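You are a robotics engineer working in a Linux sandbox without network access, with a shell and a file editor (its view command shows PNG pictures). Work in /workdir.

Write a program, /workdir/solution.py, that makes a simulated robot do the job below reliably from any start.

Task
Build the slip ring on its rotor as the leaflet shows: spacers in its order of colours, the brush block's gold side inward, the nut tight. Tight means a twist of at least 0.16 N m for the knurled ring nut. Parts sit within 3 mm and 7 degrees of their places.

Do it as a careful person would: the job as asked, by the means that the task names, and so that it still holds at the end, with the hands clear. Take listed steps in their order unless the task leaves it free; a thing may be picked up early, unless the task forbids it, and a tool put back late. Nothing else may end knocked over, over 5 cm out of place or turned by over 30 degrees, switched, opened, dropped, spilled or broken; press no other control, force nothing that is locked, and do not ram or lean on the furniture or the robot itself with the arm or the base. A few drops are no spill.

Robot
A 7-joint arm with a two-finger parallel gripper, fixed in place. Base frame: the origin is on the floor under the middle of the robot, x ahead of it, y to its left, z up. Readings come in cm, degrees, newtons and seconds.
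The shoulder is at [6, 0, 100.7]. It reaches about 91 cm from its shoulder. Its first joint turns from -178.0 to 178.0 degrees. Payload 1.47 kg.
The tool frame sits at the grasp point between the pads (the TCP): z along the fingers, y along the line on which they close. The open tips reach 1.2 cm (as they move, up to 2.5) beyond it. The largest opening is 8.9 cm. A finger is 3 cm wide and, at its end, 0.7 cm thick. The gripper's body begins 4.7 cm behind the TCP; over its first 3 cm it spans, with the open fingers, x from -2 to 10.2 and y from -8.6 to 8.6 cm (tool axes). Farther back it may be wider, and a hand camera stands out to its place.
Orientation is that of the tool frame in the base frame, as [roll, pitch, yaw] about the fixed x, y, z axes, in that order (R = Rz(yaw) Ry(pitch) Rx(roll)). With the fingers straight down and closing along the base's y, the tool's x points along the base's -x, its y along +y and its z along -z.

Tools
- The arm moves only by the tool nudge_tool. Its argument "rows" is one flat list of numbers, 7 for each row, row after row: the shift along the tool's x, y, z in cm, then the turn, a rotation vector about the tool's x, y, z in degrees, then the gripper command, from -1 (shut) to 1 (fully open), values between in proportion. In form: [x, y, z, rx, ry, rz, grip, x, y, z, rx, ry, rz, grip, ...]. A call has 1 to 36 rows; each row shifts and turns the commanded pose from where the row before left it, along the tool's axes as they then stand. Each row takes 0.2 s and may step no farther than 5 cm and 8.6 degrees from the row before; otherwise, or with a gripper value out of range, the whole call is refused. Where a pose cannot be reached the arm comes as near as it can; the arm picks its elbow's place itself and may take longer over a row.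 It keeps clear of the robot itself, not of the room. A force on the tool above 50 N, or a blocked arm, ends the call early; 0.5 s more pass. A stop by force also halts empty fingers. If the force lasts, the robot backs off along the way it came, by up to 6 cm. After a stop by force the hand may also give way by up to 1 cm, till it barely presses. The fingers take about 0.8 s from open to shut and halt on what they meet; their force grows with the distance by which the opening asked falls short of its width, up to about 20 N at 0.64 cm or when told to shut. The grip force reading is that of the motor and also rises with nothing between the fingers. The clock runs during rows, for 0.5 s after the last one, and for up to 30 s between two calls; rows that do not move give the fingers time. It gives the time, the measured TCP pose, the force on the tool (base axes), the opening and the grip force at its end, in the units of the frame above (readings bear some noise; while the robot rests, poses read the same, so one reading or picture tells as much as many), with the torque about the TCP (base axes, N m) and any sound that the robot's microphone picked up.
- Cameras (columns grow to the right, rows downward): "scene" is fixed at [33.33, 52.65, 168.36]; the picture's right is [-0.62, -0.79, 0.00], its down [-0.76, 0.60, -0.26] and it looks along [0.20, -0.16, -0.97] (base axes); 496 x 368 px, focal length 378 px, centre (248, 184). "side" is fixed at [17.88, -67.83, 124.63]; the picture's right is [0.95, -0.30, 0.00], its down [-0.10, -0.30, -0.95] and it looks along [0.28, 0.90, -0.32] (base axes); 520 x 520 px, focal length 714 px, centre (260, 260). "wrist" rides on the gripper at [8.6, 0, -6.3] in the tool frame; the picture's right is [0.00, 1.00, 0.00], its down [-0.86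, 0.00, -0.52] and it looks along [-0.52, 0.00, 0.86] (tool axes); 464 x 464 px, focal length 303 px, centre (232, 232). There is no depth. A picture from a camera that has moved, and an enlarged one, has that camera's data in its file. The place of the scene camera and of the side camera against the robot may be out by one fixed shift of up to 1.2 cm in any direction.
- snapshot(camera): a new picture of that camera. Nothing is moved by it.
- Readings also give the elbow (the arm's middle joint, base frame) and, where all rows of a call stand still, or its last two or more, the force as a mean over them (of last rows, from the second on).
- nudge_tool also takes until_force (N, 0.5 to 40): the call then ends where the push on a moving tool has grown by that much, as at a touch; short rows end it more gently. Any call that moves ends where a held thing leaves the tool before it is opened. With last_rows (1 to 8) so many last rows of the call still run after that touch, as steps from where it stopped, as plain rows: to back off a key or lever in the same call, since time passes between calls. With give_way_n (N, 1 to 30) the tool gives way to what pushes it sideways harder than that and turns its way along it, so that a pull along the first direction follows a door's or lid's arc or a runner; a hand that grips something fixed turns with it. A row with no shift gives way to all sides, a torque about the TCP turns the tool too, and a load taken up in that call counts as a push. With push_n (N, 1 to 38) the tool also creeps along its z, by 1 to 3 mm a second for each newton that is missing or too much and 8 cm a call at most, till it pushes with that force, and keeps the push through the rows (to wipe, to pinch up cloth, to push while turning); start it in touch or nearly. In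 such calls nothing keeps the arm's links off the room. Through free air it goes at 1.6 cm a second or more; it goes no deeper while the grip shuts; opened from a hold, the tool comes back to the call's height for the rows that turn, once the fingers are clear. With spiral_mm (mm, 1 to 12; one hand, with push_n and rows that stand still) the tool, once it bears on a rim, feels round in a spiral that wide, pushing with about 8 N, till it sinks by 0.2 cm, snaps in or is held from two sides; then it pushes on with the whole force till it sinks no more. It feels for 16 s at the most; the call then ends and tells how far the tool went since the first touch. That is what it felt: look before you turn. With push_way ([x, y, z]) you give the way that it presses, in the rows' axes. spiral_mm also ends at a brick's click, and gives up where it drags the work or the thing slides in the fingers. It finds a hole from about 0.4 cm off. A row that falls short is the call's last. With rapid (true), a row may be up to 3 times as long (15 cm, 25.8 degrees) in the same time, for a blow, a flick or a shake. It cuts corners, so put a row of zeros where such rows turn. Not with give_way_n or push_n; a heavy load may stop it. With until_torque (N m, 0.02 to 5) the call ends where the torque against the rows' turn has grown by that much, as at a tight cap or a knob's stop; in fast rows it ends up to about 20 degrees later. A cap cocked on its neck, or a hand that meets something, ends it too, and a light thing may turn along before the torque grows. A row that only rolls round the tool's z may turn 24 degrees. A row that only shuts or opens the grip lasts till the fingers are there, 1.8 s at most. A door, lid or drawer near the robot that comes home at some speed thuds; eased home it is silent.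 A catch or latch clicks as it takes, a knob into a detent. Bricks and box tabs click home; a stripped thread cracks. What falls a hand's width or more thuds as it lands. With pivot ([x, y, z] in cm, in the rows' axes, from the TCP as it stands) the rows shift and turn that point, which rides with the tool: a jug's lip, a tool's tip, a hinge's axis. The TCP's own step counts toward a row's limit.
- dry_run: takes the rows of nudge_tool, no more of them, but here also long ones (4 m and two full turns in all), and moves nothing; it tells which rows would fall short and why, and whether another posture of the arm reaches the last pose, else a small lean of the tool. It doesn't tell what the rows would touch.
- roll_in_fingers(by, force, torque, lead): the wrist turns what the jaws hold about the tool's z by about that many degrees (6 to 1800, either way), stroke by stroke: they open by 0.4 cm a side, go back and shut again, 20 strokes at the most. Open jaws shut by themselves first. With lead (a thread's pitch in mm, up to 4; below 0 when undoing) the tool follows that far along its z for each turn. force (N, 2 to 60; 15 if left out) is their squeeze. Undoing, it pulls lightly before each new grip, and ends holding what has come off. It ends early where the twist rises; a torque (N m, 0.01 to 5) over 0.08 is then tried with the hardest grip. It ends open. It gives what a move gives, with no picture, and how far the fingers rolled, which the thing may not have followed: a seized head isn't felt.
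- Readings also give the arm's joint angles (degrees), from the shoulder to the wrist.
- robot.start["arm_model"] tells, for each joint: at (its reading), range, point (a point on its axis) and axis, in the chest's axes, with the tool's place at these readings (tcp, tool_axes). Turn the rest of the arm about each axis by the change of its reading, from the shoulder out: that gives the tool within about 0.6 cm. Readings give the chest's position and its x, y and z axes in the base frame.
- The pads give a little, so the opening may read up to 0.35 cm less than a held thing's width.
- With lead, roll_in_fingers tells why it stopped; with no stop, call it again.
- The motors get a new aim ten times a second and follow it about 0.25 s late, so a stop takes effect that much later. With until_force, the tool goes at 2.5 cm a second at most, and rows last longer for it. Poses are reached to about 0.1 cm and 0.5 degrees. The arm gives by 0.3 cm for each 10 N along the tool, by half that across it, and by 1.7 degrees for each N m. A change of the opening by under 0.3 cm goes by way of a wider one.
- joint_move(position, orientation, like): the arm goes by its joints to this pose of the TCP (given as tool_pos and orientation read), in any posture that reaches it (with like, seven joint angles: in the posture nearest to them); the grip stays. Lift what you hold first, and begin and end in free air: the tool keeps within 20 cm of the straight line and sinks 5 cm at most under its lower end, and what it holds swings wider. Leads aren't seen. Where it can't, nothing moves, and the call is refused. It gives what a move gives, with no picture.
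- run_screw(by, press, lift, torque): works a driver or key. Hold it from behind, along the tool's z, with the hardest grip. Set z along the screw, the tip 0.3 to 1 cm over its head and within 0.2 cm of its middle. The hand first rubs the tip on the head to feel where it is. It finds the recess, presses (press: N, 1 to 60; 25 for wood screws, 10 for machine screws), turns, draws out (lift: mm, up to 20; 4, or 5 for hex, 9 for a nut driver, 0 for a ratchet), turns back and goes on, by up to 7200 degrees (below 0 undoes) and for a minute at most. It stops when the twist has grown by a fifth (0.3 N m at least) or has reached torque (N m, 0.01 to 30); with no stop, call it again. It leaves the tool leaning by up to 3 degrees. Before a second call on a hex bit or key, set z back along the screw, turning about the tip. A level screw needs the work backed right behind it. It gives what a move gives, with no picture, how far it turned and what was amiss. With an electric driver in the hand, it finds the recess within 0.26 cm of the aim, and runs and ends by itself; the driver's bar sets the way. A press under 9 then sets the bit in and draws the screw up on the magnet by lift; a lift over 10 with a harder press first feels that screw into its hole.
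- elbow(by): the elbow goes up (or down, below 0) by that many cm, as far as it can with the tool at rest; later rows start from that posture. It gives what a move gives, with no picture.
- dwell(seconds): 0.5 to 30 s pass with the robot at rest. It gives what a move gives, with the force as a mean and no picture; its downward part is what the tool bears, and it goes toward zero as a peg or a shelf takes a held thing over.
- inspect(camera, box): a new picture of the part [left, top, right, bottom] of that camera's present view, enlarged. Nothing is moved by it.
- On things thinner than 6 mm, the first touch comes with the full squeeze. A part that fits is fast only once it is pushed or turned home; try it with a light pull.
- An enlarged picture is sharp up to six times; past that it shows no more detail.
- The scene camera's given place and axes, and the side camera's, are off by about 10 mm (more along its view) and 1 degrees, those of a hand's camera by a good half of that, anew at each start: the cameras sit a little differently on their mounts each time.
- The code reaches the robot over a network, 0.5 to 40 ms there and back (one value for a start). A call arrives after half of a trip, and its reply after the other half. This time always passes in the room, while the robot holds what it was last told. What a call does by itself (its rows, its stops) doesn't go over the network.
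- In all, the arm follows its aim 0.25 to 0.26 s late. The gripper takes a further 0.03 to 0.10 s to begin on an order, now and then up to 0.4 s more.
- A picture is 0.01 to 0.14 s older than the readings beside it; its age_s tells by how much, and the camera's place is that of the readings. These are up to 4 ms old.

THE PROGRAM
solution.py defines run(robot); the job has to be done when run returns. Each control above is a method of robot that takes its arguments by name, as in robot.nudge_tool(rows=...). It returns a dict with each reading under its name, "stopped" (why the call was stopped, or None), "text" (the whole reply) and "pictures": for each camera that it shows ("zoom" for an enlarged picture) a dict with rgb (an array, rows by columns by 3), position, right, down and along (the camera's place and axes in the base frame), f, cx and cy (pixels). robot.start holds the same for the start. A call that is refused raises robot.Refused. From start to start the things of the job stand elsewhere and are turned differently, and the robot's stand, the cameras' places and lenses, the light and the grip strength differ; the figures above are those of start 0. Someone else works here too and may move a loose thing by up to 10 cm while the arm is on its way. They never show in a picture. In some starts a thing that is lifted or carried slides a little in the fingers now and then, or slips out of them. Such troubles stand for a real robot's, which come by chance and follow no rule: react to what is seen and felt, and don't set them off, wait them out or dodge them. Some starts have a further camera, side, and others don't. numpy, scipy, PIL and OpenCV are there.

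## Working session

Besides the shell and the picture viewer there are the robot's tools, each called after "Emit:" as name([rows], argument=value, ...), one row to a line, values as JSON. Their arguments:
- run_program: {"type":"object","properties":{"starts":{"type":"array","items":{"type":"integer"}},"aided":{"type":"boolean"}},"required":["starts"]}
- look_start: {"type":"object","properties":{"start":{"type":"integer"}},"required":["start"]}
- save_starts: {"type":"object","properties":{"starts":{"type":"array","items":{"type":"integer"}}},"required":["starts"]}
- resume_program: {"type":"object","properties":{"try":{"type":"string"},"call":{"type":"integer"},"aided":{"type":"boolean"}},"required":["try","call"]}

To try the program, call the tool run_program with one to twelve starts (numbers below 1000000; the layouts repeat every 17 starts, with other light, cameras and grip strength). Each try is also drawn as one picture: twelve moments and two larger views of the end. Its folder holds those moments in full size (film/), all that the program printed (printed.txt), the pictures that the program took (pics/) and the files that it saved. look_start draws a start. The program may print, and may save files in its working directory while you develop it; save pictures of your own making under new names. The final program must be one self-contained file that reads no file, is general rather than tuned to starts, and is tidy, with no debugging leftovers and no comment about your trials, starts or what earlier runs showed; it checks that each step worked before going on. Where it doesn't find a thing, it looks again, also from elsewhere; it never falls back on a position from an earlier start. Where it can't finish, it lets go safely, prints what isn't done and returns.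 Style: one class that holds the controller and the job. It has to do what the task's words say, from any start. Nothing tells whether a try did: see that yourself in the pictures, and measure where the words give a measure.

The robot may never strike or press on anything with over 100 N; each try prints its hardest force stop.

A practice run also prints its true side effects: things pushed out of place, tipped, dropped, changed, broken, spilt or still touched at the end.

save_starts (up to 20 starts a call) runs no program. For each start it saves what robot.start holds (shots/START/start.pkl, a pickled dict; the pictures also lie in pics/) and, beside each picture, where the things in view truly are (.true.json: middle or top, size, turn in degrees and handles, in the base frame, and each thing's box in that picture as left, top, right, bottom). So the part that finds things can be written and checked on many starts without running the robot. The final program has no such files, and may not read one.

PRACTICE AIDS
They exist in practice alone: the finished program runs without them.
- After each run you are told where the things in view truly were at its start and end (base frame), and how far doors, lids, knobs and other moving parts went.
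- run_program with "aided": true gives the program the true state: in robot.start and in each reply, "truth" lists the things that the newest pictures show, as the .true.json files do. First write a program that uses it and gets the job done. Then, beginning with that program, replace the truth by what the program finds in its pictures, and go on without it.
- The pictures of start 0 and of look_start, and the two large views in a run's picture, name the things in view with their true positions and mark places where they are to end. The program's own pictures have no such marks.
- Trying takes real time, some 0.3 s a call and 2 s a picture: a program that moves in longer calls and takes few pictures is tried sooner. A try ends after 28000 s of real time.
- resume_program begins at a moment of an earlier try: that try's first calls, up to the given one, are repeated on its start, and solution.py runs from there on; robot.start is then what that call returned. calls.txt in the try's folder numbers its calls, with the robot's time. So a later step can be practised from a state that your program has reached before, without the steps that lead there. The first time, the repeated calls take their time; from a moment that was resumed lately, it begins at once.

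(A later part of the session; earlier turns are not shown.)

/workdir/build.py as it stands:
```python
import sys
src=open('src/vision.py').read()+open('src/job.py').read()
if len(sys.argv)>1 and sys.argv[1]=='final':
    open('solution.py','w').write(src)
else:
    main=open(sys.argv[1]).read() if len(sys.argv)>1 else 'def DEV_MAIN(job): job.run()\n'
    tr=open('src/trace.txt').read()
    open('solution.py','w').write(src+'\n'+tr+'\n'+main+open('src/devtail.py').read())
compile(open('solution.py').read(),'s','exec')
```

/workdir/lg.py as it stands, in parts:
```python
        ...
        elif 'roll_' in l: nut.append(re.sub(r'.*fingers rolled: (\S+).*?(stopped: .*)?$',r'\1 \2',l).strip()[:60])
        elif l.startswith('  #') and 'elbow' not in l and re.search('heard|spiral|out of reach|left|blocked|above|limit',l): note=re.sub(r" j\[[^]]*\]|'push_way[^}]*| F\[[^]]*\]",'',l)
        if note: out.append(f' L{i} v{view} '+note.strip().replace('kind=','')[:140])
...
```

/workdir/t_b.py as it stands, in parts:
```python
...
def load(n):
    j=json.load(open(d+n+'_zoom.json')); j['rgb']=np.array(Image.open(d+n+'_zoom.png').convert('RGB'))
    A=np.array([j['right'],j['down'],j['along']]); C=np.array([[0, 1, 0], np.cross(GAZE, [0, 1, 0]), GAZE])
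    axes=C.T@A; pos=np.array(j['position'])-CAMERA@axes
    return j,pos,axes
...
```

Emit:
resume_program(try="038_start8007", call=274, aided=true)

```text
start 8007: the program ran to its end; ended at 552 s after 51 calls; force stops 0; side effects: none; picture: runs/042_start8007/film.png
truly, at the start (base frame, cm): ball bearing middle [48.5, 54.0, 74.5], turned -68.0 degrees; red spacer middle [56.3, 52.7, 74.4], turned -137.0 degrees; brass contact ring middle [58.9, 45.4, 74.4], turned 113.0 degrees; purple spacer middle [46.4, 30.5, 74.4], turned -125.0 degrees; brass contact ring middle [69.1, 54.3, 74.4], turned 53.0 degrees; green spacer middle [65.0, 43.3, 74.4], turned 36.0 degrees; brass contact ring middle [49.8, 39.6, 74.4], turned 134.0 degrees; blue spacer middle [44.6, 47.6, 74.4], turned 29.0 degrees; ball bearing middle [59.0, 61.8, 74.5], turned 29.0 degrees; clear housing middle [63.5, 22.8, 77.9], turned 6.0 degrees; orange brush block middle [57.1, 19.9, 77.7], turned -124.0 degrees; end cover middle [49.3, 11.5, 74.4], turned -76.0 degrees; knurled ring nut middle [50.8, 24.8, 74.6], turned 75.0 degrees; blue lead middle [54.0, -4.9, 74.2]; red lead middle [54.1, -16.0, 74.2]; brush stand middle [57.1, 19.9, 74.9], turned -124.0 degrees
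truly, at the end (base frame, cm): ball bearing middle [56.5, 33.0, 76.9], turned -86.0 degrees; red spacer middle [56.5, 33.0, 77.8], turned -93.0 degrees; brass contact ring middle [56.5, 33.0, 80.3], turned 115.0 degrees; purple spacer middle [56.5, 33.0, 79.5], turned -139.0 degrees; brass contact ring middle [56.5, 33.0, 82.0], turned 45.0 degrees; green spacer middle [56.5, 33.0, 81.1], turned 33.0 degrees; brass contact ring middle [56.5, 33.0, 78.6], turned 159.0 degrees; blue spacer middle [56.5, 33.0, 82.8], turned 12.0 degrees; ball bearing middle [56.5, 33.0, 83.7], turned 12.0 degrees; clear housing middle [56.0, 33.0, 80.3], turned -91.0 degrees; orange brush block middle [53.9, 33.0, 80.5], turned -92.0 degrees; end cover middle [49.3, 11.5, 74.4], turned -76.0 degrees; knurled ring nut middle [50.8, 24.8, 74.6], turned 75.0 degrees; slip ring rotor middle [56.5, 33.0, 80.4], turned -90.0 degrees; brush stand middle [57.2, 20.1, 74.9], turned -123.0 degrees; leaflet middle [83.9, 33.0, 87.3], turned -90.0 degrees
```

```bash
cd /workdir && grep -E "HELD|^lower|spiral|TRUTH|^insert|^put_back|^set_down|block_lift|^measure|Error|^add" runs/042_start8007/log.txt | sed -E "s/ j\[[^]]*\]//; s/'push_way[^}]*//" | cut -c1-260; python3 build.py d_res2.py
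```

```text
HELD block True [0.94 0.01 6.99] moved [-0.08  0.01  0.  ] tilt 0.0 (+0.0) spin -0.6 looks 1 q 0.98
lower([56.57 20.2  83.77], 327.30) -> -0.19
lower([56.57 20.2  79.77], 327.30) -> 2.85
set_down([57.1  19.86 74.28], 327.30) -> True
  #8 nudge n4 {'push_n': 8, 'spiral_mm': 3, } t472.1 [56.35, 20.69, 81.22] [179.8, -0.4, -32.5] F[-0.31, -0.33, 6.66] gap2.03 the tool went since the first touch: [-0.27, 0.46, -1.39] stopped in row 4: it sank and bears again, or is held from two sides; the co
put_back() -> None
TRUTH [('orange brush block', None), ('brush stand', None)]
measure(<>, [57.1  19.86 78.21]) -> ([ 57.27  20.14  74.34 147.71  -0.35   0.05], (<>, <>))
lower([56.39 20.7  84.44], 327.71) -> 0.11
lower([56.39 20.7  82.74], 327.71) -> -0.02
lower([56.39 20.7  81.24], 327.71) -> 0.06
HELD block True [1.13 0.   6.98] moved [-0.03  0.    0.  ] tilt 0.0 (+0.0) spin -0.6 looks 1 q 0.98
lower([53.4  33.03 89.29], -1.80) -> 1.86
HELD block True [ 1.15 -0.    6.98] moved [ 0.6  -0.01  0.  ] tilt 0.0 (+0.0) spin -0.4 looks 1 q 0.97
lower([53.15 33.03 89.29], -1.39) -> 1.86
HELD block True [1.15 0.   6.98] moved [0.6  0.01 0.  ] tilt 0.0 (+0.0) spin -0.3 looks 1 q 0.98
lower([52.9  33.04 89.29], -1.11) -> -0.07
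lower([52.9  33.04 87.74], -1.11) -> -0.04
insert([53.95 33.01 81.96], 1.20) -> True
lower([52.88 33.05 84.64], -1.20) -> 0.03
measure(<>, [56.55 32.99 82.21]) -> ([ 53.99  32.89  77.13 179.58], (<>, <>))
block_lift() -> -0.08
add(block) -> None
```

Emit:
resume_program(try="038_start8007", call=291)

```text
start 8007: the program ran to its end; ended at 962 s after 167 calls; force stops 0; side effects: none; picture: runs/043_start8007/film.png
truly, at the start (base frame, cm): ball bearing middle [48.5, 54.0, 74.5], turned -68.0 degrees; red spacer middle [56.3, 52.7, 74.4], turned -137.0 degrees; brass contact ring middle [58.9, 45.4, 74.4], turned 113.0 degrees; purple spacer middle [46.4, 30.5, 74.4], turned -125.0 degrees; brass contact ring middle [69.1, 54.3, 74.4], turned 53.0 degrees; green spacer middle [65.0, 43.3, 74.4], turned 36.0 degrees; brass contact ring middle [49.8, 39.6, 74.4], turned 134.0 degrees; blue spacer middle [44.6, 47.6, 74.4], turned 29.0 degrees; ball bearing middle [59.0, 61.8, 74.5], turned 29.0 degrees; clear housing middle [63.5, 22.8, 77.9], turned 6.0 degrees; orange brush block middle [57.1, 19.9, 77.7], turned -124.0 degrees; end cover middle [49.3, 11.5, 74.4], turned -76.0 degrees; knurled ring nut middle [50.8, 24.8, 74.6], turned 75.0 degrees; blue lead middle [54.0, -4.9, 74.2]; red lead middle [54.1, -16.0, 74.2]; brush stand middle [57.1, 19.9, 74.9], turned -124.0 degrees
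truly, at the end (base frame, cm): ball bearing middle [56.5, 33.0, 76.9], turned -85.0 degrees; red spacer middle [56.5, 33.0, 77.8], turned -91.0 degrees; brass contact ring middle [56.5, 33.0, 80.3], turned 117.0 degrees; purple spacer middle [56.5, 33.0, 79.5], turned -137.0 degrees; brass contact ring middle [56.5, 33.0, 82.0], turned 47.0 degrees; green spacer middle [56.5, 33.0, 81.1], turned 35.0 degrees; brass contact ring middle [56.5, 33.0, 78.6], turned 161.0 degrees; blue spacer middle [56.5, 33.0, 82.8], turned 14.0 degrees; ball bearing middle [56.5, 33.0, 83.7], turned 14.0 degrees; clear housing middle [55.9, 33.0, 80.3], turned -88.0 degrees; orange brush block middle [53.9, 32.9, 80.5], turned -87.0 degrees; end cover middle [56.5, 33.0, 84.7], turned -56.0 degrees; knurled ring nut middle [56.5, 33.0, 85.8], turned -140.0 degrees; slip ring rotor middle [56.5, 33.0, 80.4], turned -89.0 degrees; brush stand middle [57.2, 19.9, 74.9], turned -125.0 degrees; leaflet middle [83.9, 33.0, 87.3], turned -90.0 degrees
```

```bash
cd /workdir && grep -E "HELD|spiral|^insert|^put_back|^set_down|^find_fallen|block_lift|block_face|Error|^add|^retrieve|roll_" runs/043_start8007/log.txt | sed -E "s/ j\[[^]]*\]//; s/'push_way[^}]*//" | cut -c1-200; python3 build.py final; cp solution.py final_c.py; md5sum solution.py; awk 'length>120' solution.py | wc -l; python3 -m pyflakes solution.py 2>&1 | head; grep -n "open(\|import \|print(" solution.py
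```

```text
find_fallen(block, [56.49 20.06 90.25]) -> <middle=[54.99 22.23 75.56] floor=74.01>
set_down([65.55 11.99 74.01], 11.37) -> True
find_fallen(block, [65.69 12.03 74.09]) -> <middle=[67.37 12.33 74.42] floor=74.01>
set_down([65.55 11.99 74.01], 11.37) -> True
find_fallen(block, [65.42 11.92 77.9 ]) -> <middle=[65.68 11.93 77.28] floor=74.01>
retrieve(block, [56.49 20.06 90.25]) -> None
block_face() -> -1.00
block_face() -> -1.00
HELD block True [-1.18 -0.04  6.91] moved [-0.07 -0.04  0.  ] tilt 0.2 (+0.0) spin -0.5 looks 1 q 0.95
insert([53.95 33.01 81.96], 1.20) -> True
block_lift() -> -0.14
block_lift() -> -0.05
add(block) -> None
HELD cover True [0.06 0.01 2.47] moved [0.02 0.01 0.  ] tilt -0.3 (+0.0) spin -0.0 looks 1 q 0.98
insert([56.55 32.99 86.31], 1.40) -> True
add(cover) -> None
HELD nut True [-0.14  0.05  2.52] moved [-0.04  0.05  0.  ] tilt 0.2 (-0.0) spin +0.0 looks 1 q 0.90
insert([56.55 32.99 86.31], 0.55) -> True
  #146 roll_ n0 {'by': 540, 'force': 15, 'torque': 0.2, 'lead': 1.0} t815.4 [56.48, 33.0, 88.04] [-179.9, 0.0, -147.2] F[-0.15, 0.02, 0.26] gap4.45 fingers rolled: 540.0 strokes: 4
  #153 roll_ n0 {'by': 540, 'force': 15, 'torque': 0.2, 'lead': 1.0} t857.7 [56.46, 33.03, 88.02] [-179.9, 0.1, -147.0] F[0.02, 0.02, -0.08] gap4.43 fingers rolled: 540.0 strokes: 4
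  #156 roll_ n0 {'by': 540, 'force': 15, 'torque': 0.2, 'lead': 1.0} t896.7 [56.56, 33.03, 88.01] [179.6, 0.5, -147.0] F[0.26, 0.03, 0.1] gap4.4 fingers rolled: 540.0 strokes: 4
  #159 roll_ n0 {'by': 540, 'force': 15, 'torque': 0.2, 'lead': 1.0} t943.9 [56.44, 33.07, 87.99] [-179.8, 0.0, -89.7] F[-0.04, -0.06, -0.01] gap4.43 fingers rolled: 492.0 strokes: 5 stopped: the twis
block_lift() -> -0.04
add(nut) -> None
e881f428710678dd3c9fdb488ab86840  solution.py
0
python3.13: No module named pyflakes
2:from contextlib import suppress
3:from types import SimpleNamespace as Record
5:import cv2
6:import numpy as np
7:from scipy.ndimage import gaussian_filter1d, maximum_filter
8:from scipy.optimize import least_squares
9:from scipy.spatial.transform import Rotation
732:            print("A part has slipped out of the fingers.")
1743:            print("The slip ring is built and its nut is tight.")
1745:            print(f"Stopped at {steps[0]}: {trouble}. Not done: {', '.join(steps)}.")
```

Emit:
run_program(starts=[9001,9002,9003,9004,9005,9006])

```text
start 9001: the program ran to its end; ended at 711 s after 355 calls; force stops 0; side effects: none; picture: runs/044_start9001/film.png
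truly, at the start (base frame, cm): ball bearing middle [30.2, 58.1, 74.5], turned -28.0 degrees; red spacer middle [49.1, 23.1, 74.4], turned 12.0 degrees; brass contact ring middle [62.6, 32.7, 74.4], turned 66.0 degrees; purple spacer middle [33.4, 36.6, 74.4], turned 124.0 degrees; brass contact ring middle [38.2, 47.4, 74.4], turned -56.0 degrees; green spacer middle [38.2, 39.6, 74.4], turned -139.0 degrees; brass contact ring middle [44.8, 51.4, 74.4], turned -162.0 degrees; blue spacer middle [43.8, 62.3, 74.4], turned -161.0 degrees; ball bearing middle [29.1, 41.8, 74.5], turned -122.0 degrees; clear housing middle [41.7, 30.8, 77.9], turned 41.0 degrees; orange brush block middle [61.2, 14.2, 77.7], turned -28.0 degrees; end cover middle [76.4, 21.4, 74.4], turned -4.0 degrees; knurled ring nut middle [58.9, 25.9, 74.6], turned -118.0 degrees; slip ring rotor middle [52.0, 35.0, 80.4], turned -45.0 degrees; scrap tray middle [15.9, 59.0, 75.4], turned -45.0 degrees
truly, at the end (base frame, cm): ball bearing middle [51.9, 35.0, 83.7], turned -26.0 degrees; red spacer middle [51.9, 35.0, 77.8], turned 23.0 degrees; brass contact ring middle [52.0, 35.0, 78.6], turned 74.0 degrees; purple spacer middle [52.0, 35.0, 79.5], turned 147.0 degrees; brass contact ring middle [52.0, 35.0, 80.3], turned -74.0 degrees; green spacer middle [51.9, 35.0, 81.1], turned 180.0 degrees; brass contact ring middle [52.0, 35.0, 82.0], turned -177.0 degrees; blue spacer middle [52.0, 35.0, 82.8], turned 180.0 degrees; ball bearing middle [52.0, 35.0, 76.9], turned -165.0 degrees; clear housing middle [51.5, 34.5, 80.3], turned -44.0 degrees; orange brush block middle [50.1, 33.0, 80.5], turned -44.0 degrees; end cover middle [52.0, 35.0, 84.7], turned 18.0 degrees; knurled ring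 nut middle [52.0, 35.0, 85.8], turned -99.0 degrees; slip ring rotor middle [52.0, 35.0, 80.4], turned -43.0 degrees; brush stand middle [61.2, 14.2, 74.9], turned -28.0 degrees; leaflet middle [71.8, 53.1, 87.3], turned -45.0 degrees
The slip ring is built and its nut is tight.

start 9002: the program ran to its end; ended at 699 s after 330 calls; force stops 0; side effects: none; picture: runs/044_start9002/film.png
truly, at the start (base frame, cm): ball bearing middle [28.7, 44.9, 74.5], turned 36.0 degrees; red spacer middle [13.1, 44.5, 74.4], turned -79.0 degrees; brass contact ring middle [35.5, 24.7, 74.4], turned 105.0 degrees; purple spacer middle [42.2, 28.6, 74.4], turned 151.0 degrees; brass contact ring middle [45.0, 38.1, 74.4], turned -96.0 degrees; green spacer middle [21.3, 41.8, 74.4], turned -37.0 degrees; brass contact ring middle [16.4, 57.2, 74.4], turned 110.0 degrees; blue spacer middle [34.8, 46.5, 74.4], turned -158.0 degrees; ball bearing middle [8.2, 38.7, 74.5], turned 57.0 degrees; clear housing middle [39.7, 19.7, 77.9], turned 47.0 degrees; orange brush block middle [49.1, 27.1, 77.7], turned -40.0 degrees; end cover middle [31.9, 14.7, 74.4], turned 59.0 degrees; knurled ring nut middle [36.0, 39.0, 74.6], turned 44.0 degrees; slip ring rotor middle [30.8, 35.0, 80.4], turned -45.0 degrees; leaflet middle [50.1, 54.4, 87.3], turned -45.0 degrees; brush stand middle [49.1, 27.1, 74.9], turned -40.0 degrees
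truly, at the end (base frame, cm): ball bearing middle [30.8, 35.0, 76.9], turned 29.0 degrees; red spacer middle [30.8, 35.0, 77.8], turned -92.0 degrees; brass contact ring middle [30.7, 35.0, 80.3], turned 21.0 degrees; purple spacer middle [30.8, 35.0, 79.5], turned -180.0 degrees; brass contact ring middle [30.7, 35.0, 78.6], turned -27.0 degrees; green spacer middle [30.8, 35.0, 81.1], turned -51.0 degrees; brass contact ring middle [30.7, 35.0, 82.0], turned 106.0 degrees; blue spacer middle [30.8, 35.0, 82.8], turned 158.0 degrees; ball bearing middle [30.8, 35.0, 83.7], turned 26.0 degrees; clear housing middle [30.4, 34.6, 80.3], turned -45.0 degrees; orange brush block middle [29.0, 33.2, 80.5], turned -44.0 degrees; end cover middle [30.7, 35.0, 84.7], turned 85.0 degrees; knurled ring nut middle [30.7, 35.0, 85.8], turned -110.0 degrees; slip ring rotor middle [30.7, 35.0, 80.4], turned -44.0 degrees; brush stand middle [49.1, 27.1, 74.9], turned -40.0 degrees; leaflet middle [50.1, 54.4, 87.3], turned -45.0 degrees
The slip ring is built and its nut is tight.

start 9003: the program ran to its end; ended at 742 s after 365 calls; force stops 0; side effects: none; picture: runs/044_start9003/film.png
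truly, at the start (base frame, cm): ball bearing middle [34.5, -21.3, 74.5], turned 152.0 degrees; red spacer middle [28.7, -33.1, 74.4], turned 154.0 degrees; brass contact ring middle [37.7, -41.9, 74.4], turned -91.0 degrees; purple spacer middle [20.2, -36.4, 74.4], turned -46.0 degrees; brass contact ring middle [22.6, -31.0, 74.4], turned 123.0 degrees; green spacer middle [41.9, -36.3, 74.4], turned -100.0 degrees; brass contact ring middle [51.3, -29.1, 74.4], turned -59.0 degrees; blue spacer middle [46.8, -23.1, 74.4], turned 33.0 degrees; ball bearing middle [15.1, -43.5, 74.5], turned -54.0 degrees; clear housing middle [33.5, -53.8, 77.9], turned -85.0 degrees; orange brush block middle [17.7, -50.7, 77.7], turned -173.0 degrees; end cover middle [6.7, -60.9, 74.4], turned -32.0 degrees; knurled ring nut middle [5.9, -52.7, 74.6], turned 9.0 degrees; slip ring rotor middle [27.9, -44.9, 80.4], turned -135.0 degrees; brush stand middle [17.7, -50.7, 74.9], turned -173.0 degrees; leaflet middle [44.7, -65.2, 87.3], turned -133.0 degrees
truly, at the end (base frame, cm): ball bearing middle [28.0, -44.9, 83.7], turned 123.0 degrees; red spacer middle [27.9, -44.9, 77.8], turned 146.0 degrees; brass contact ring middle [27.9, -44.9, 80.3], turned -149.0 degrees; purple spacer middle [28.0, -44.9, 79.5], turned -31.0 degrees; brass contact ring middle [27.9, -44.9, 78.6], turned 158.0 degrees; green spacer middle [28.0, -44.9, 81.1], turned -119.0 degrees; brass contact ring middle [27.9, -44.9, 82.0], turned -91.0 degrees; blue spacer middle [27.9, -44.9, 82.8], turned -7.0 degrees; ball bearing middle [27.9, -44.9, 76.9], turned 86.0 degrees; clear housing middle [27.6, -44.5, 80.3], turned -135.0 degrees; orange brush block middle [26.1, -43.1, 80.5], turned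 -135.0 degrees; end cover middle [27.9, -44.9, 84.7], turned -8.0 degrees; knurled ring nut middle [27.9, -44.9, 85.8], turned 44.0 degrees; slip ring rotor middle [27.9, -44.9, 80.4], turned -136.0 degrees; brush stand middle [17.7, -50.7, 74.9], turned -173.0 degrees; leaflet middle [44.7, -65.2, 87.3], turned -133.0 degrees
A part has slipped out of the fingers.
The slip ring is built and its nut is tight.

start 9004: the program ran to its end; ended at 679 s after 335 calls; force stops 0; side effects: none; picture: runs/044_start9004/film.png
truly, at the start (base frame, cm): ball bearing middle [69.4, 28.0, 74.5], turned 24.0 degrees; red spacer middle [39.8, 60.9, 74.4], turned -125.0 degrees; brass contact ring middle [66.1, 16.5, 74.4], turned 68.0 degrees; purple spacer middle [35.8, 38.1, 74.4], turned -115.0 degrees; brass contact ring middle [39.0, 46.6, 74.4], turned 46.0 degrees; green spacer middle [59.3, 40.9, 74.4], turned 134.0 degrees; brass contact ring middle [47.6, 45.1, 74.4], turned -82.0 degrees; blue spacer middle [33.6, 43.4, 74.4], turned 45.0 degrees; ball bearing middle [60.1, 32.7, 74.5], turned 91.0 degrees; clear housing middle [66.0, 37.9, 77.9], turned -5.0 degrees; orange brush block middle [60.5, 23.9, 77.7], turned -73.0 degrees; end cover middle [64.5, 4.3, 74.4], turned -45.0 degrees; knurled ring nut middle [52.4, 22.7, 74.6], turned 47.0 degrees; slip ring rotor middle [52.0, 35.0, 80.4], turned -45.0 degrees; brush stand middle [60.5, 23.9, 74.9], turned -73.0 degrees
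truly, at the end (base frame, cm): ball bearing middle [51.9, 35.0, 83.7], turned 39.0 degrees; red spacer middle [52.0, 35.0, 77.8], turned -148.0 degrees; brass contact ring middle [52.0, 35.0, 82.0], turned 102.0 degrees; purple spacer middle [52.0, 35.0, 79.5], turned -159.0 degrees; brass contact ring middle [52.0, 35.0, 80.3], turned 31.0 degrees; green spacer middle [52.0, 35.0, 81.1], turned -5.0 degrees; brass contact ring middle [52.0, 35.0, 78.6], turned -88.0 degrees; blue spacer middle [51.9, 35.0, 82.8], turned 26.0 degrees; ball bearing middle [51.9, 35.0, 76.9], turned 130.0 degrees; clear housing middle [51.5, 34.6, 80.3], turned -43.0 degrees; orange brush block middle [50.1, 33.1, 80.5], turned -44.0 degrees; end cover middle [52.0, 35.0, 84.7], turned -11.0 degrees; knurled ring nut middle [52.0, 35.0, 85.8], turned 65.0 degrees; slip ring rotor middle [52.0, 35.0, 80.4], turned -43.0 degrees; brush stand middle [60.5, 23.9, 74.9], turned -73.0 degrees; leaflet middle [71.3, 54.4, 87.3], turned -45.0 degrees
The slip ring is built and its nut is tight.

start 9005: the program ran to its end; ended at 741 s after 349 calls; force stops 0; side effects: none; picture: runs/044_start9005/film.png
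truly, at the start (base frame, cm): ball bearing middle [46.9, 30.5, 74.5], turned -63.0 degrees; red spacer middle [27.5, 36.9, 74.4], turned 79.0 degrees; brass contact ring middle [31.4, 47.0, 74.4], turned -95.0 degrees; purple spacer middle [23.6, 52.4, 74.4], turned -77.0 degrees; brass contact ring middle [41.5, 21.5, 74.4], turned 73.0 degrees; green spacer middle [35.7, 55.1, 74.4], turned -95.0 degrees; brass contact ring middle [42.2, 43.7, 74.4], turned -170.0 degrees; blue spacer middle [21.2, 44.9, 74.4], turned 69.0 degrees; ball bearing middle [29.6, 27.4, 74.5], turned 94.0 degrees; clear housing middle [61.3, 28.3, 77.9], turned 76.0 degrees; orange brush block middle [54.5, 23.6, 77.7], turned -37.0 degrees; end cover middle [60.5, 16.4, 74.4], turned 94.0 degrees; knurled ring nut middle [48.2, 19.9, 74.6], turned -45.0 degrees; blue lead middle [62.9, 6.4, 74.2]; brush stand middle [54.5, 23.6, 74.9], turned -37.0 degrees; slip ring rotor middle [37.8, 35.0, 80.4], turned -45.0 degrees
truly, at the end (base frame, cm): ball bearing middle [37.9, 35.0, 83.7], turned -67.0 degrees; red spacer middle [37.9, 35.0, 77.8], turned 94.0 degrees; brass contact ring middle [37.9, 35.0, 78.6], turned -106.0 degrees; purple spacer middle [37.9, 35.0, 79.5], turned -99.0 degrees; brass contact ring middle [37.9, 35.0, 80.3], turned 92.0 degrees; green spacer middle [37.9, 35.0, 81.1], turned -176.0 degrees; brass contact ring middle [37.9, 35.0, 82.0], turned -162.0 degrees; blue spacer middle [37.8, 35.0, 82.8], turned 47.0 degrees; ball bearing middle [37.9, 35.0, 76.9], turned 64.0 degrees; clear housing middle [37.4, 34.6, 80.3], turned -46.0 degrees; orange brush block middle [36.0, 33.2, 80.5], turned -46.0 degrees; end cover middle [37.9, 35.0, 84.7],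 turned 125.0 degrees; knurled ring nut middle [37.8, 35.0, 85.8], turned -15.0 degrees; slip ring rotor middle [37.8, 35.0, 80.4], turned -45.0 degrees; brush stand middle [54.5, 23.6, 74.9], turned -36.0 degrees; leaflet middle [57.2, 54.4, 87.3], turned -45.0 degrees
The slip ring is built and its nut is tight.

start 9006: the program ran to its end; ended at 684 s after 334 calls; force stops 0; side effects: none; picture: runs/044_start9006/film.png
truly, at the start (base frame, cm): ball bearing middle [48.9, 49.3, 74.5], turned -64.0 degrees; red spacer middle [45.9, 23.5, 74.4], turned 113.0 degrees; brass contact ring middle [55.0, 20.8, 74.4], turned -143.0 degrees; purple spacer middle [81.7, 19.3, 74.4], turned -127.0 degrees; brass contact ring middle [32.7, 48.5, 74.4], turned 67.0 degrees; green spacer middle [69.4, 33.6, 74.4], turned 7.0 degrees; brass contact ring middle [38.6, 51.9, 74.4], turned -57.0 degrees; blue spacer middle [59.5, 45.7, 74.4], turned -21.0 degrees; ball bearing middle [66.1, 28.3, 74.5], turned -129.0 degrees; clear housing middle [61.2, 14.6, 77.9], turned -144.0 degrees; orange brush block middle [68.5, 11.7, 77.7], turned -49.0 degrees; end cover middle [44.8, 31.2, 74.4], turned -26.0 degrees; knurled ring nut middle [60.8, 37.6, 74.6], turned 180.0 degrees; slip ring rotor middle [55.5, 31.5, 80.4], turned -45.0 degrees; scrap tray middle [19.4, 55.5, 75.4], turned -45.0 degrees; leaflet middle [74.6, 49.9, 87.3], turned -45.0 degrees
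truly, at the end (base frame, cm): ball bearing middle [55.5, 31.5, 83.7], turned -111.0 degrees; red spacer middle [55.5, 31.5, 77.8], turned 133.0 degrees; brass contact ring middle [55.5, 31.5, 78.6], turned -107.0 degrees; purple spacer middle [55.5, 31.5, 79.5], turned -107.0 degrees; brass contact ring middle [55.5, 31.5, 80.3], turned 40.0 degrees; green spacer middle [55.5, 31.5, 81.1], turned 42.0 degrees; brass contact ring middle [55.5, 31.5, 82.0], turned -81.0 degrees; blue spacer middle [55.5, 31.5, 82.8], turned -27.0 degrees; ball bearing middle [55.5, 31.5, 76.9], turned -125.0 degrees; clear housing middle [55.1, 31.1, 80.3], turned -44.0 degrees; orange brush block middle [53.7, 29.6, 80.5], turned -45.0 degrees; end cover middle [55.5, 31.5, 84.7], turned -150.0 degrees; knurled ring nut middle [55.5, 31.5, 85.8], turned 172.0 degrees; slip ring rotor middle [55.5, 31.5, 80.4], turned -43.0 degrees; brush stand middle [68.4, 11.7, 74.9], turned -49.0 degrees; leaflet middle [74.6, 49.9, 87.3], turned -45.0 degrees
The slip ring is built and its nut is tight.
```

Emit:
run_program(starts=[9007,9008,9009,9010,9011,9012])

```text
start 9007: the program ran to its end; ended at 701 s after 343 calls; force stops 0; side effects: none; picture: runs/045_start9007/film.png
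truly, at the start (base frame, cm): ball bearing middle [54.9, -33.6, 74.5], turned 158.0 degrees; red spacer middle [15.4, -42.8, 74.4], turned 117.0 degrees; brass contact ring middle [24.0, -61.9, 74.4], turned 24.0 degrees; purple spacer middle [39.0, -34.6, 74.4], turned -32.0 degrees; brass contact ring middle [28.4, -58.4, 74.4], turned -132.0 degrees; green spacer middle [24.3, -31.0, 74.4], turned -61.0 degrees; brass contact ring middle [44.5, -39.1, 74.4], turned -7.0 degrees; blue spacer middle [47.4, -29.1, 74.4], turned -24.0 degrees; ball bearing middle [16.2, -50.8, 74.5], turned -149.0 degrees; clear housing middle [36.8, -49.3, 77.9], turned -148.0 degrees; orange brush block middle [15.6, -61.8, 77.7], turned -146.0 degrees; end cover middle [4.1, -59.5, 74.4], turned 153.0 degrees; knurled ring nut middle [6.8, -51.5, 74.6], turned 150.0 degrees; slip ring rotor middle [27.9, -44.9, 80.4], turned -135.0 degrees; leaflet middle [49.0, -62.0, 87.3], turned -135.0 degrees; brush stand middle [15.6, -61.8, 74.9], turned -146.0 degrees
truly, at the end (base frame, cm): ball bearing middle [27.9, -44.9, 83.7], turned -151.0 degrees; red spacer middle [27.9, -44.9, 77.8], turned 71.0 degrees; brass contact ring middle [28.0, -44.9, 80.3], turned 94.0 degrees; purple spacer middle [27.9, -44.9, 79.5], turned -55.0 degrees; brass contact ring middle [27.9, -44.9, 78.6], turned -86.0 degrees; green spacer middle [27.9, -44.9, 81.1], turned -74.0 degrees; brass contact ring middle [27.9, -44.9, 82.0], turned -25.0 degrees; blue spacer middle [27.9, -44.9, 82.8], turned -53.0 degrees; ball bearing middle [27.9, -44.9, 76.9], turned -153.0 degrees; clear housing middle [27.5, -44.5, 80.3], turned -134.0 degrees; orange brush block middle [26.0, -43.1, 80.5], turned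 -134.0 degrees; end cover middle [28.0, -44.9, 84.7], turned -179.0 degrees; knurled ring nut middle [27.9, -44.9, 85.8], turned -176.0 degrees; slip ring rotor middle [27.9, -44.9, 80.4], turned -135.0 degrees; brush stand middle [15.7, -61.8, 74.9], turned -146.0 degrees; leaflet middle [49.0, -62.0, 87.3], turned -135.0 degrees
The slip ring is built and its nut is tight.

start 9008: the program ran to its end; ended at 762 s after 361 calls; force stops 0; side effects: none; picture: runs/045_start9008/film.png
truly, at the start (base frame, cm): ball bearing middle [50.4, 51.5, 74.5], turned 4.0 degrees; red spacer middle [40.1, 49.6, 74.4], turned 85.0 degrees; brass contact ring middle [54.6, 46.5, 74.4], turned 70.0 degrees; purple spacer middle [34.2, 45.3, 74.4], turned 112.0 degrees; brass contact ring middle [27.0, 40.6, 74.4], turned -160.0 degrees; green spacer middle [42.9, 32.4, 74.4], turned 48.0 degrees; brass contact ring middle [59.2, 43.8, 74.4], turned 135.0 degrees; blue spacer middle [66.5, 36.2, 74.4], turned -150.0 degrees; ball bearing middle [40.2, 40.8, 74.5], turned -32.0 degrees; clear housing middle [64.3, 12.9, 77.9], turned -73.0 degrees; orange brush block middle [73.7, 29.0, 77.7], turned -13.0 degrees; end cover middle [55.8, 17.8, 74.4], turned 26.0 degrees; knurled ring nut middle [48.2, 26.2, 74.6], turned 131.0 degrees; slip ring rotor middle [52.0, 35.0, 80.4], turned -45.0 degrees
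truly, at the end (base frame, cm): ball bearing middle [52.0, 35.0, 76.9], turned -66.0 degrees; red spacer middle [52.0, 35.0, 77.8], turned 69.0 degrees; brass contact ring middle [52.0, 35.0, 78.6], turned 105.0 degrees; purple spacer middle [52.0, 35.0, 79.5], turned 95.0 degrees; brass contact ring middle [52.0, 35.0, 82.0], turned 177.0 degrees; green spacer middle [52.0, 35.0, 81.1], turned 28.0 degrees; brass contact ring middle [52.0, 35.0, 80.3], turned -178.0 degrees; blue spacer middle [52.0, 35.0, 82.8], turned -112.0 degrees; ball bearing middle [52.0, 35.0, 83.7], turned -44.0 degrees; clear housing middle [51.5, 34.5, 80.3], turned -44.0 degrees; orange brush block middle [50.1, 33.1, 80.5], turned -44.0 degrees; end cover middle [52.0, 35.0, 84.7], turned 45.0 degrees; knurled ring nut middle [52.0, 35.0, 85.8], turned -74.0 degrees; slip ring rotor middle [52.0, 35.0, 80.4], turned -44.0 degrees; brush stand middle [73.7, 29.0, 74.9], turned -13.0 degrees; leaflet middle [72.0, 52.7, 87.3], turned -43.0 degrees
A part has slipped out of the fingers.
The slip ring is built and its nut is tight.

start 9009: the program ran to its end; ended at 750 s after 348 calls; force stops 0; side effects: none; picture: runs/045_start9009/film.png
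truly, at the start (base frame, cm): ball bearing middle [44.2, 23.1, 74.5], turned 159.0 degrees; red spacer middle [46.1, 51.6, 74.4], turned 64.0 degrees; brass contact ring middle [34.0, 67.8, 74.4], turned 180.0 degrees; purple spacer middle [52.0, 40.6, 74.4], turned 82.0 degrees; brass contact ring middle [49.9, 31.4, 74.4], turned 123.0 degrees; green spacer middle [21.9, 56.9, 74.4], turned -55.0 degrees; brass contact ring middle [28.7, 51.7, 74.4], turned -64.0 degrees; blue spacer middle [31.5, 57.0, 74.4], turned -46.0 degrees; ball bearing middle [16.9, 50.0, 74.5], turned 145.0 degrees; clear housing middle [39.3, 54.8, 77.9], turned -23.0 degrees; orange brush block middle [54.4, 17.6, 77.7], turned -16.0 degrees; end cover middle [34.8, 32.8, 74.4], turned -30.0 degrees; knurled ring nut middle [29.9, 45.0, 74.6], turned 104.0 degrees; scrap tray middle [5.3, 62.6, 75.4], turned -45.0 degrees; black clamp knob middle [-6.0, 72.5, 83.2], turned -45.0 degrees; blue contact lid middle [-6.0, 72.5, 81.7], turned -45.0 degrees
truly, at the end (base frame, cm): ball bearing middle [41.4, 38.5, 76.9], turned 178.0 degrees; red spacer middle [41.3, 38.5, 77.8], turned 160.0 degrees; brass contact ring middle [41.3, 38.5, 82.0], turned -179.0 degrees; purple spacer middle [41.4, 38.5, 79.5], turned 120.0 degrees; brass contact ring middle [41.4, 38.5, 78.6], turned 140.0 degrees; green spacer middle [41.4, 38.6, 81.1], turned -80.0 degrees; brass contact ring middle [41.4, 38.6, 80.3], turned -81.0 degrees; blue spacer middle [41.3, 38.6, 82.8], turned -143.0 degrees; ball bearing middle [41.4, 38.6, 83.7], turned 116.0 degrees; clear housing middle [41.0, 38.1, 80.3], turned -43.0 degrees; orange brush block middle [39.6, 36.6, 80.5], turned -43.0 degrees; end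 cover middle [41.4, 38.5, 84.7], turned -70.0 degrees; knurled ring nut middle [41.4, 38.5, 85.8], turned 101.0 degrees; slip ring rotor middle [41.4, 38.5, 80.4], turned -44.0 degrees; brush stand middle [54.4, 17.6, 74.9], turned -16.0 degrees; leaflet middle [60.7, 57.9, 87.3], turned -45.0 degrees
The slip ring is built and its nut is tight.

start 9010: the program ran to its end; ended at 701 s after 338 calls; force stops 0; side effects: none; picture: runs/045_start9010/film.png
truly, at the start (base frame, cm): ball bearing middle [48.5, 54.0, 74.5], turned -68.0 degrees; red spacer middle [56.3, 52.7, 74.4], turned -137.0 degrees; brass contact ring middle [58.9, 45.4, 74.4], turned 113.0 degrees; purple spacer middle [46.4, 30.5, 74.4], turned -125.0 degrees; brass contact ring middle [69.1, 54.3, 74.4], turned 53.0 degrees; green spacer middle [65.0, 43.3, 74.4], turned 36.0 degrees; brass contact ring middle [49.8, 39.6, 74.4], turned 134.0 degrees; blue spacer middle [44.6, 47.6, 74.4], turned 29.0 degrees; ball bearing middle [59.0, 61.8, 74.5], turned 29.0 degrees; clear housing middle [63.5, 22.8, 77.9], turned 6.0 degrees; orange brush block middle [57.1, 19.9, 77.7], turned -124.0 degrees; end cover middle [49.3, 11.5, 74.4], turned -76.0 degrees; knurled ring nut middle [50.8, 24.8, 74.6], turned 75.0 degrees; slip ring rotor middle [56.5, 33.0, 80.4], turned -90.0 degrees; brush stand middle [57.1, 19.9, 74.9], turned -124.0 degrees
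truly, at the end (base frame, cm): ball bearing middle [56.5, 33.0, 76.9], turned -87.0 degrees; red spacer middle [56.5, 33.1, 77.8], turned -154.0 degrees; brass contact ring middle [56.5, 33.0, 78.6], turned 117.0 degrees; purple spacer middle [56.5, 33.0, 79.5], turned -137.0 degrees; brass contact ring middle [56.5, 33.0, 82.0], turned 47.0 degrees; green spacer middle [56.5, 33.1, 81.1], turned 35.0 degrees; brass contact ring middle [56.5, 33.0, 80.3], turned 176.0 degrees; blue spacer middle [56.5, 33.0, 82.8], turned 19.0 degrees; ball bearing middle [56.5, 33.0, 83.7], turned 13.0 degrees; clear housing middle [55.9, 33.0, 80.3], turned -87.0 degrees; orange brush block middle [53.9, 32.9, 80.5], turned -87.0 degrees; end cover middle [56.5, 33.0, 84.7], turned -57.0 degrees; knurled ring nut middle [56.5, 33.0, 85.8], turned -141.0 degrees; slip ring rotor middle [56.5, 33.0, 80.4], turned -88.0 degrees; brush stand middle [57.0, 19.9, 74.9], turned -124.0 degrees; leaflet middle [83.9, 33.0, 87.3], turned -90.0 degrees
The slip ring is built and its nut is tight.

start 9011: the program ran to its end; ended at 699 s after 331 calls; force stops 0; side effects: none; picture: runs/045_start9011/film.png
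truly, at the start (base frame, cm): ball bearing middle [28.5, 31.4, 74.5], turned 9.0 degrees; red spacer middle [50.6, 30.5, 74.4], turned -163.0 degrees; brass contact ring middle [35.0, 44.3, 74.4], turned 167.0 degrees; purple spacer middle [15.5, 45.1, 74.4], turned -66.0 degrees; brass contact ring middle [48.9, 42.3, 74.4], turned -71.0 degrees; green spacer middle [24.1, 58.3, 74.4], turned 166.0 degrees; brass contact ring middle [20.9, 53.0, 74.4], turned -34.0 degrees; blue spacer middle [29.3, 47.3, 74.4], turned -65.0 degrees; ball bearing middle [14.0, 52.0, 74.5], turned 37.0 degrees; clear housing middle [57.0, 15.3, 77.9], turned 138.0 degrees; orange brush block middle [59.2, 25.5, 77.7], turned -42.0 degrees; end cover middle [39.6, 49.4, 74.4], turned 81.0 degrees; knurled ring nut middle [43.0, 25.4, 74.6], turned -76.0 degrees; blue lead middle [62.9, 6.4, 74.2]; slip ring rotor middle [37.8, 35.0, 80.4], turned -45.0 degrees; brush stand middle [59.2, 25.5, 74.9], turned -42.0 degrees
truly, at the end (base frame, cm): ball bearing middle [37.9, 35.0, 76.9], turned 9.0 degrees; red spacer middle [37.9, 35.0, 77.8], turned -147.0 degrees; brass contact ring middle [37.8, 35.0, 78.6], turned 117.0 degrees; purple spacer middle [37.9, 35.0, 79.5], turned -96.0 degrees; brass contact ring middle [37.9, 35.0, 80.3], turned 23.0 degrees; green spacer middle [37.8, 35.0, 81.1], turned 151.0 degrees; brass contact ring middle [37.9, 35.0, 82.0], turned -61.0 degrees; blue spacer middle [37.8, 35.0, 82.8], turned -80.0 degrees; ball bearing middle [37.9, 35.0, 83.7], turned -6.0 degrees; clear housing middle [37.5, 34.6, 80.3], turned -42.0 degrees; orange brush block middle [36.1, 33.0, 80.5], turned -43.0 degrees; end cover middle [37.8, 35.0, 84.7],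 turned 24.0 degrees; knurled ring nut middle [37.8, 35.0, 85.8], turned -61.0 degrees; slip ring rotor middle [37.8, 35.0, 80.4], turned -45.0 degrees; brush stand middle [59.2, 25.5, 74.9], turned -42.0 degrees; leaflet middle [57.2, 54.4, 87.3], turned -45.0 degrees
The slip ring is built and its nut is tight.

start 9012: the program ran to its end; ended at 1110 s after 530 calls; force stops 0; side effects: none; picture: runs/045_start9012/film.png
truly, at the start (base frame, cm): ball bearing middle [25.9, 59.2, 74.5], turned 94.0 degrees; red spacer middle [25.4, 40.0, 74.4], turned -141.0 degrees; brass contact ring middle [33.2, 46.4, 74.4], turned -157.0 degrees; purple spacer middle [53.2, 39.9, 74.4], turned -168.0 degrees; brass contact ring middle [29.8, 51.5, 74.4], turned -120.0 degrees; green spacer middle [22.5, 45.3, 74.4], turned -83.0 degrees; brass contact ring middle [34.7, 54.9, 74.4], turned 116.0 degrees; blue spacer middle [40.1, 50.4, 74.4], turned -2.0 degrees; ball bearing middle [43.0, 21.9, 74.5], turned -102.0 degrees; clear housing middle [61.2, 34.6, 77.9], turned -44.0 degrees; orange brush block middle [52.6, 25.5, 77.7], turned -54.0 degrees; end cover middle [63.9, 20.9, 74.4], turned -8.0 degrees; knurled ring nut middle [55.8, 16.5, 74.6], turned 162.0 degrees; slip ring rotor middle [41.4, 38.5, 80.4], turned -45.0 degrees; brush stand middle [52.6, 25.5, 74.9], turned -54.0 degrees; leaflet middle [60.7, 57.9, 87.3], turned -45.0 degrees
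truly, at the end (base frame, cm): ball bearing middle [41.4, 38.5, 83.7], turned 79.0 degrees; red spacer middle [41.4, 38.5, 77.8], turned 177.0 degrees; brass contact ring middle [41.4, 38.5, 78.6], turned 176.0 degrees; purple spacer middle [41.4, 38.5, 79.5], turned 130.0 degrees; brass contact ring middle [41.4, 38.5, 80.3], turned -139.0 degrees; green spacer middle [41.4, 38.5, 81.1], turned -111.0 degrees; brass contact ring middle [41.4, 38.5, 82.0], turned 99.0 degrees; blue spacer middle [41.4, 38.5, 82.8], turned -10.0 degrees; ball bearing middle [41.4, 38.5, 76.9], turned -105.0 degrees; clear housing middle [40.9, 38.3, 80.3], turned 113.0 degrees; orange brush block middle [52.6, 25.5, 77.7], turned -54.0 degrees; end cover middle [63.9, 20.9, 74.4], turned -8.0 degrees; knurled ring nut middle [55.8, 16.5, 74.6], turned 162.0 degrees; slip ring rotor middle [41.4, 38.5, 80.4], turned -45.0 degrees; brush stand middle [52.6, 25.5, 74.9], turned -54.0 degrees; leaflet middle [60.7, 57.9, 87.3], turned -45.0 degrees
A part has slipped out of the fingers.
A part has slipped out of the fingers.
Stopped at housing: the housing does not sit in its place. Not done: housing, block, cover, nut.
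```

View /workdir/runs/045_start9012/film.png

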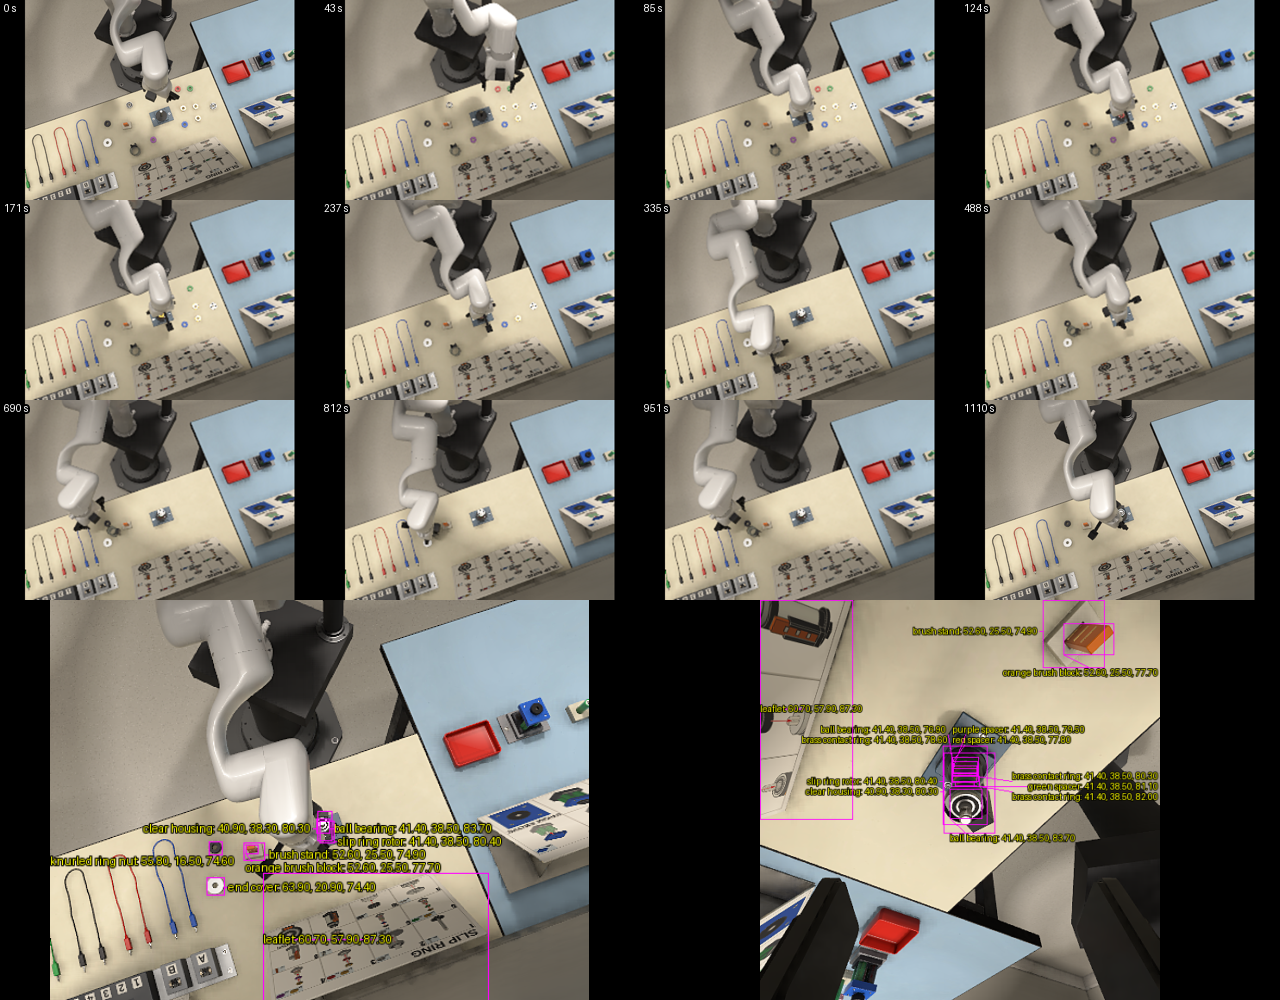

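```bash
cd /workdir; awk '$2>330' runs/045_start9012/calls.txt | sed 's/ s nudge_tool/n/; s/ s inspect/ I/; s/ s snapshot/ S/' | grep -v 'n$' | tr '\n' ';'; echo; ls runs/045_start9012/pics | grep png | sed 's/_zoom.png/z/; s/_wrist.png/w/' | tail -n 112 | tr '\n' ' '
```

```text
212 330.1 I;214 335.1 S;216 337.9 I;224 348.1 S;226 351.7 S;228 358.2 S;230 366.6 I;232 374.4 I;234 385.6 I;236 393.4 I;238 395.4 S;240 398.2 I;249 413.8 S;251 417.5 S;253 423.9 S;255 431.9 I;257 439.7 I;259 449.1 I;261 458.3 I;263 469.5 I;265 477.3 I;268 489.8 I;270 497.6 I;272 506.6 I;274 515.1 I;276 526.2 I;278 534.1 I;280 545.3 I;282 553.1 I;284 562.2 I;286 570.0 I;287 571.5 s elbow;289 579.3 I;291 590.3 I;293 598.1 I;295 604.5 I;297 609.3 I;299 612.9 S;301 615.5 S;303 618.0 S;305 622.7 I;307 630.5 I;308 631.9 s elbow;310 633.6 S;312 637.2 I;319 649.0 I;321 652.3 I;323 657.8 I;333 681.9 I;335 689.7 I;337 696.1 I;339 700.8 I;341 704.3 S;343 706.1 S;345 707.9 S;347 712.3 I;349 720.1 I;350 722.0 s elbow;352 723.7 S;354 726.8 I;361 738.7 I;363 742.0 I;365 747.5 I;373 770.4 I;375 778.2 I;377 780.1 S;379 783.1 I;386 795.1 I;388 798.4 I;390 803.9 I;399 826.9 I;401 834.7 I;403 836.7 S;405 839.6 I;412 851.5 I;414 854.8 I;416 860.3 I;425 883.6 I;427 891.5 I;429 894.0 S;431 896.8 I;438 909.6 I;440 913.0 I;442 918.5 I;453 943.3 I;455 951.2 I;457 952.9 S;459 955.8 I;466 968.2 I;468 971.5 I;470 977.1 I;481 999.5 I;483 1007.3 I;494 1028.9 I;496 1036.7 I;507 1056.6 I;508 1057.5 s elbow;510 1065.2 I;521 1086.4 I;522 1087.3 s elbow;524 1095.1 I;526 1101.7 I;527 1104.0 s elbow;529 1108.2 I;
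180z 182w 184z 192z 201z 203w 206z 214z 222z 224w 227z 234z 243z 245z 247z 250w 252z 260w 262w 265w 267z 269z 272z 274z 276w 278z 288w 290w 292w 295z 297z 299z 302z 304z 306z 310z 312z 314z 317z 319z 321z 324z 326z 328z 330z 334z 336z 338z 340z 342z 345w 347w 349w 351z 353z 356w 358z 366z 368z 370z 380z 383z 385z 387z 389w 391w 393w 395z 397z 400w 403z 410z 412z 414z 423z 425z 427w 429z 436z 438z 440z 450z 452z 454w 456z 463z 466z 468z 477z 479z 481w 483z 491z 493z 495z 506z 509z 511w 513z 520z 522z 524z 535z 538z 549z 551z 562z 566z 577z 580z 582z 585z 
```

```bash
cd /workdir && cat > mont.py <<'E'
import sys,glob
from PIL import Image,ImageDraw
d=glob.glob('runs/'+sys.argv[1]+'*')[0]+'/pics/'; s=int(sys.argv[2]); names=sys.argv[3:]; c=1500//s
W=Image.new('RGB',(c*s,-(-len(names)//c)*s))
for i,n in enumerate(names):
    im=Image.open(glob.glob(d+n+'_*.png')[0]).convert('RGB').resize((s,s)); ImageDraw.Draw(im).text((3,3),n,fill=(255,0,0)); W.paste(im,((i%c)*s,(i//c)*s))
W.save('/tmp/m1.png')
E
python3 mont.py 045_start9012 250 252 267 269 272 274 278 295 297 338 340 351 353 358 366 368 380 383 385 524 535 538 549 551 582
```

```text
(no output)
```

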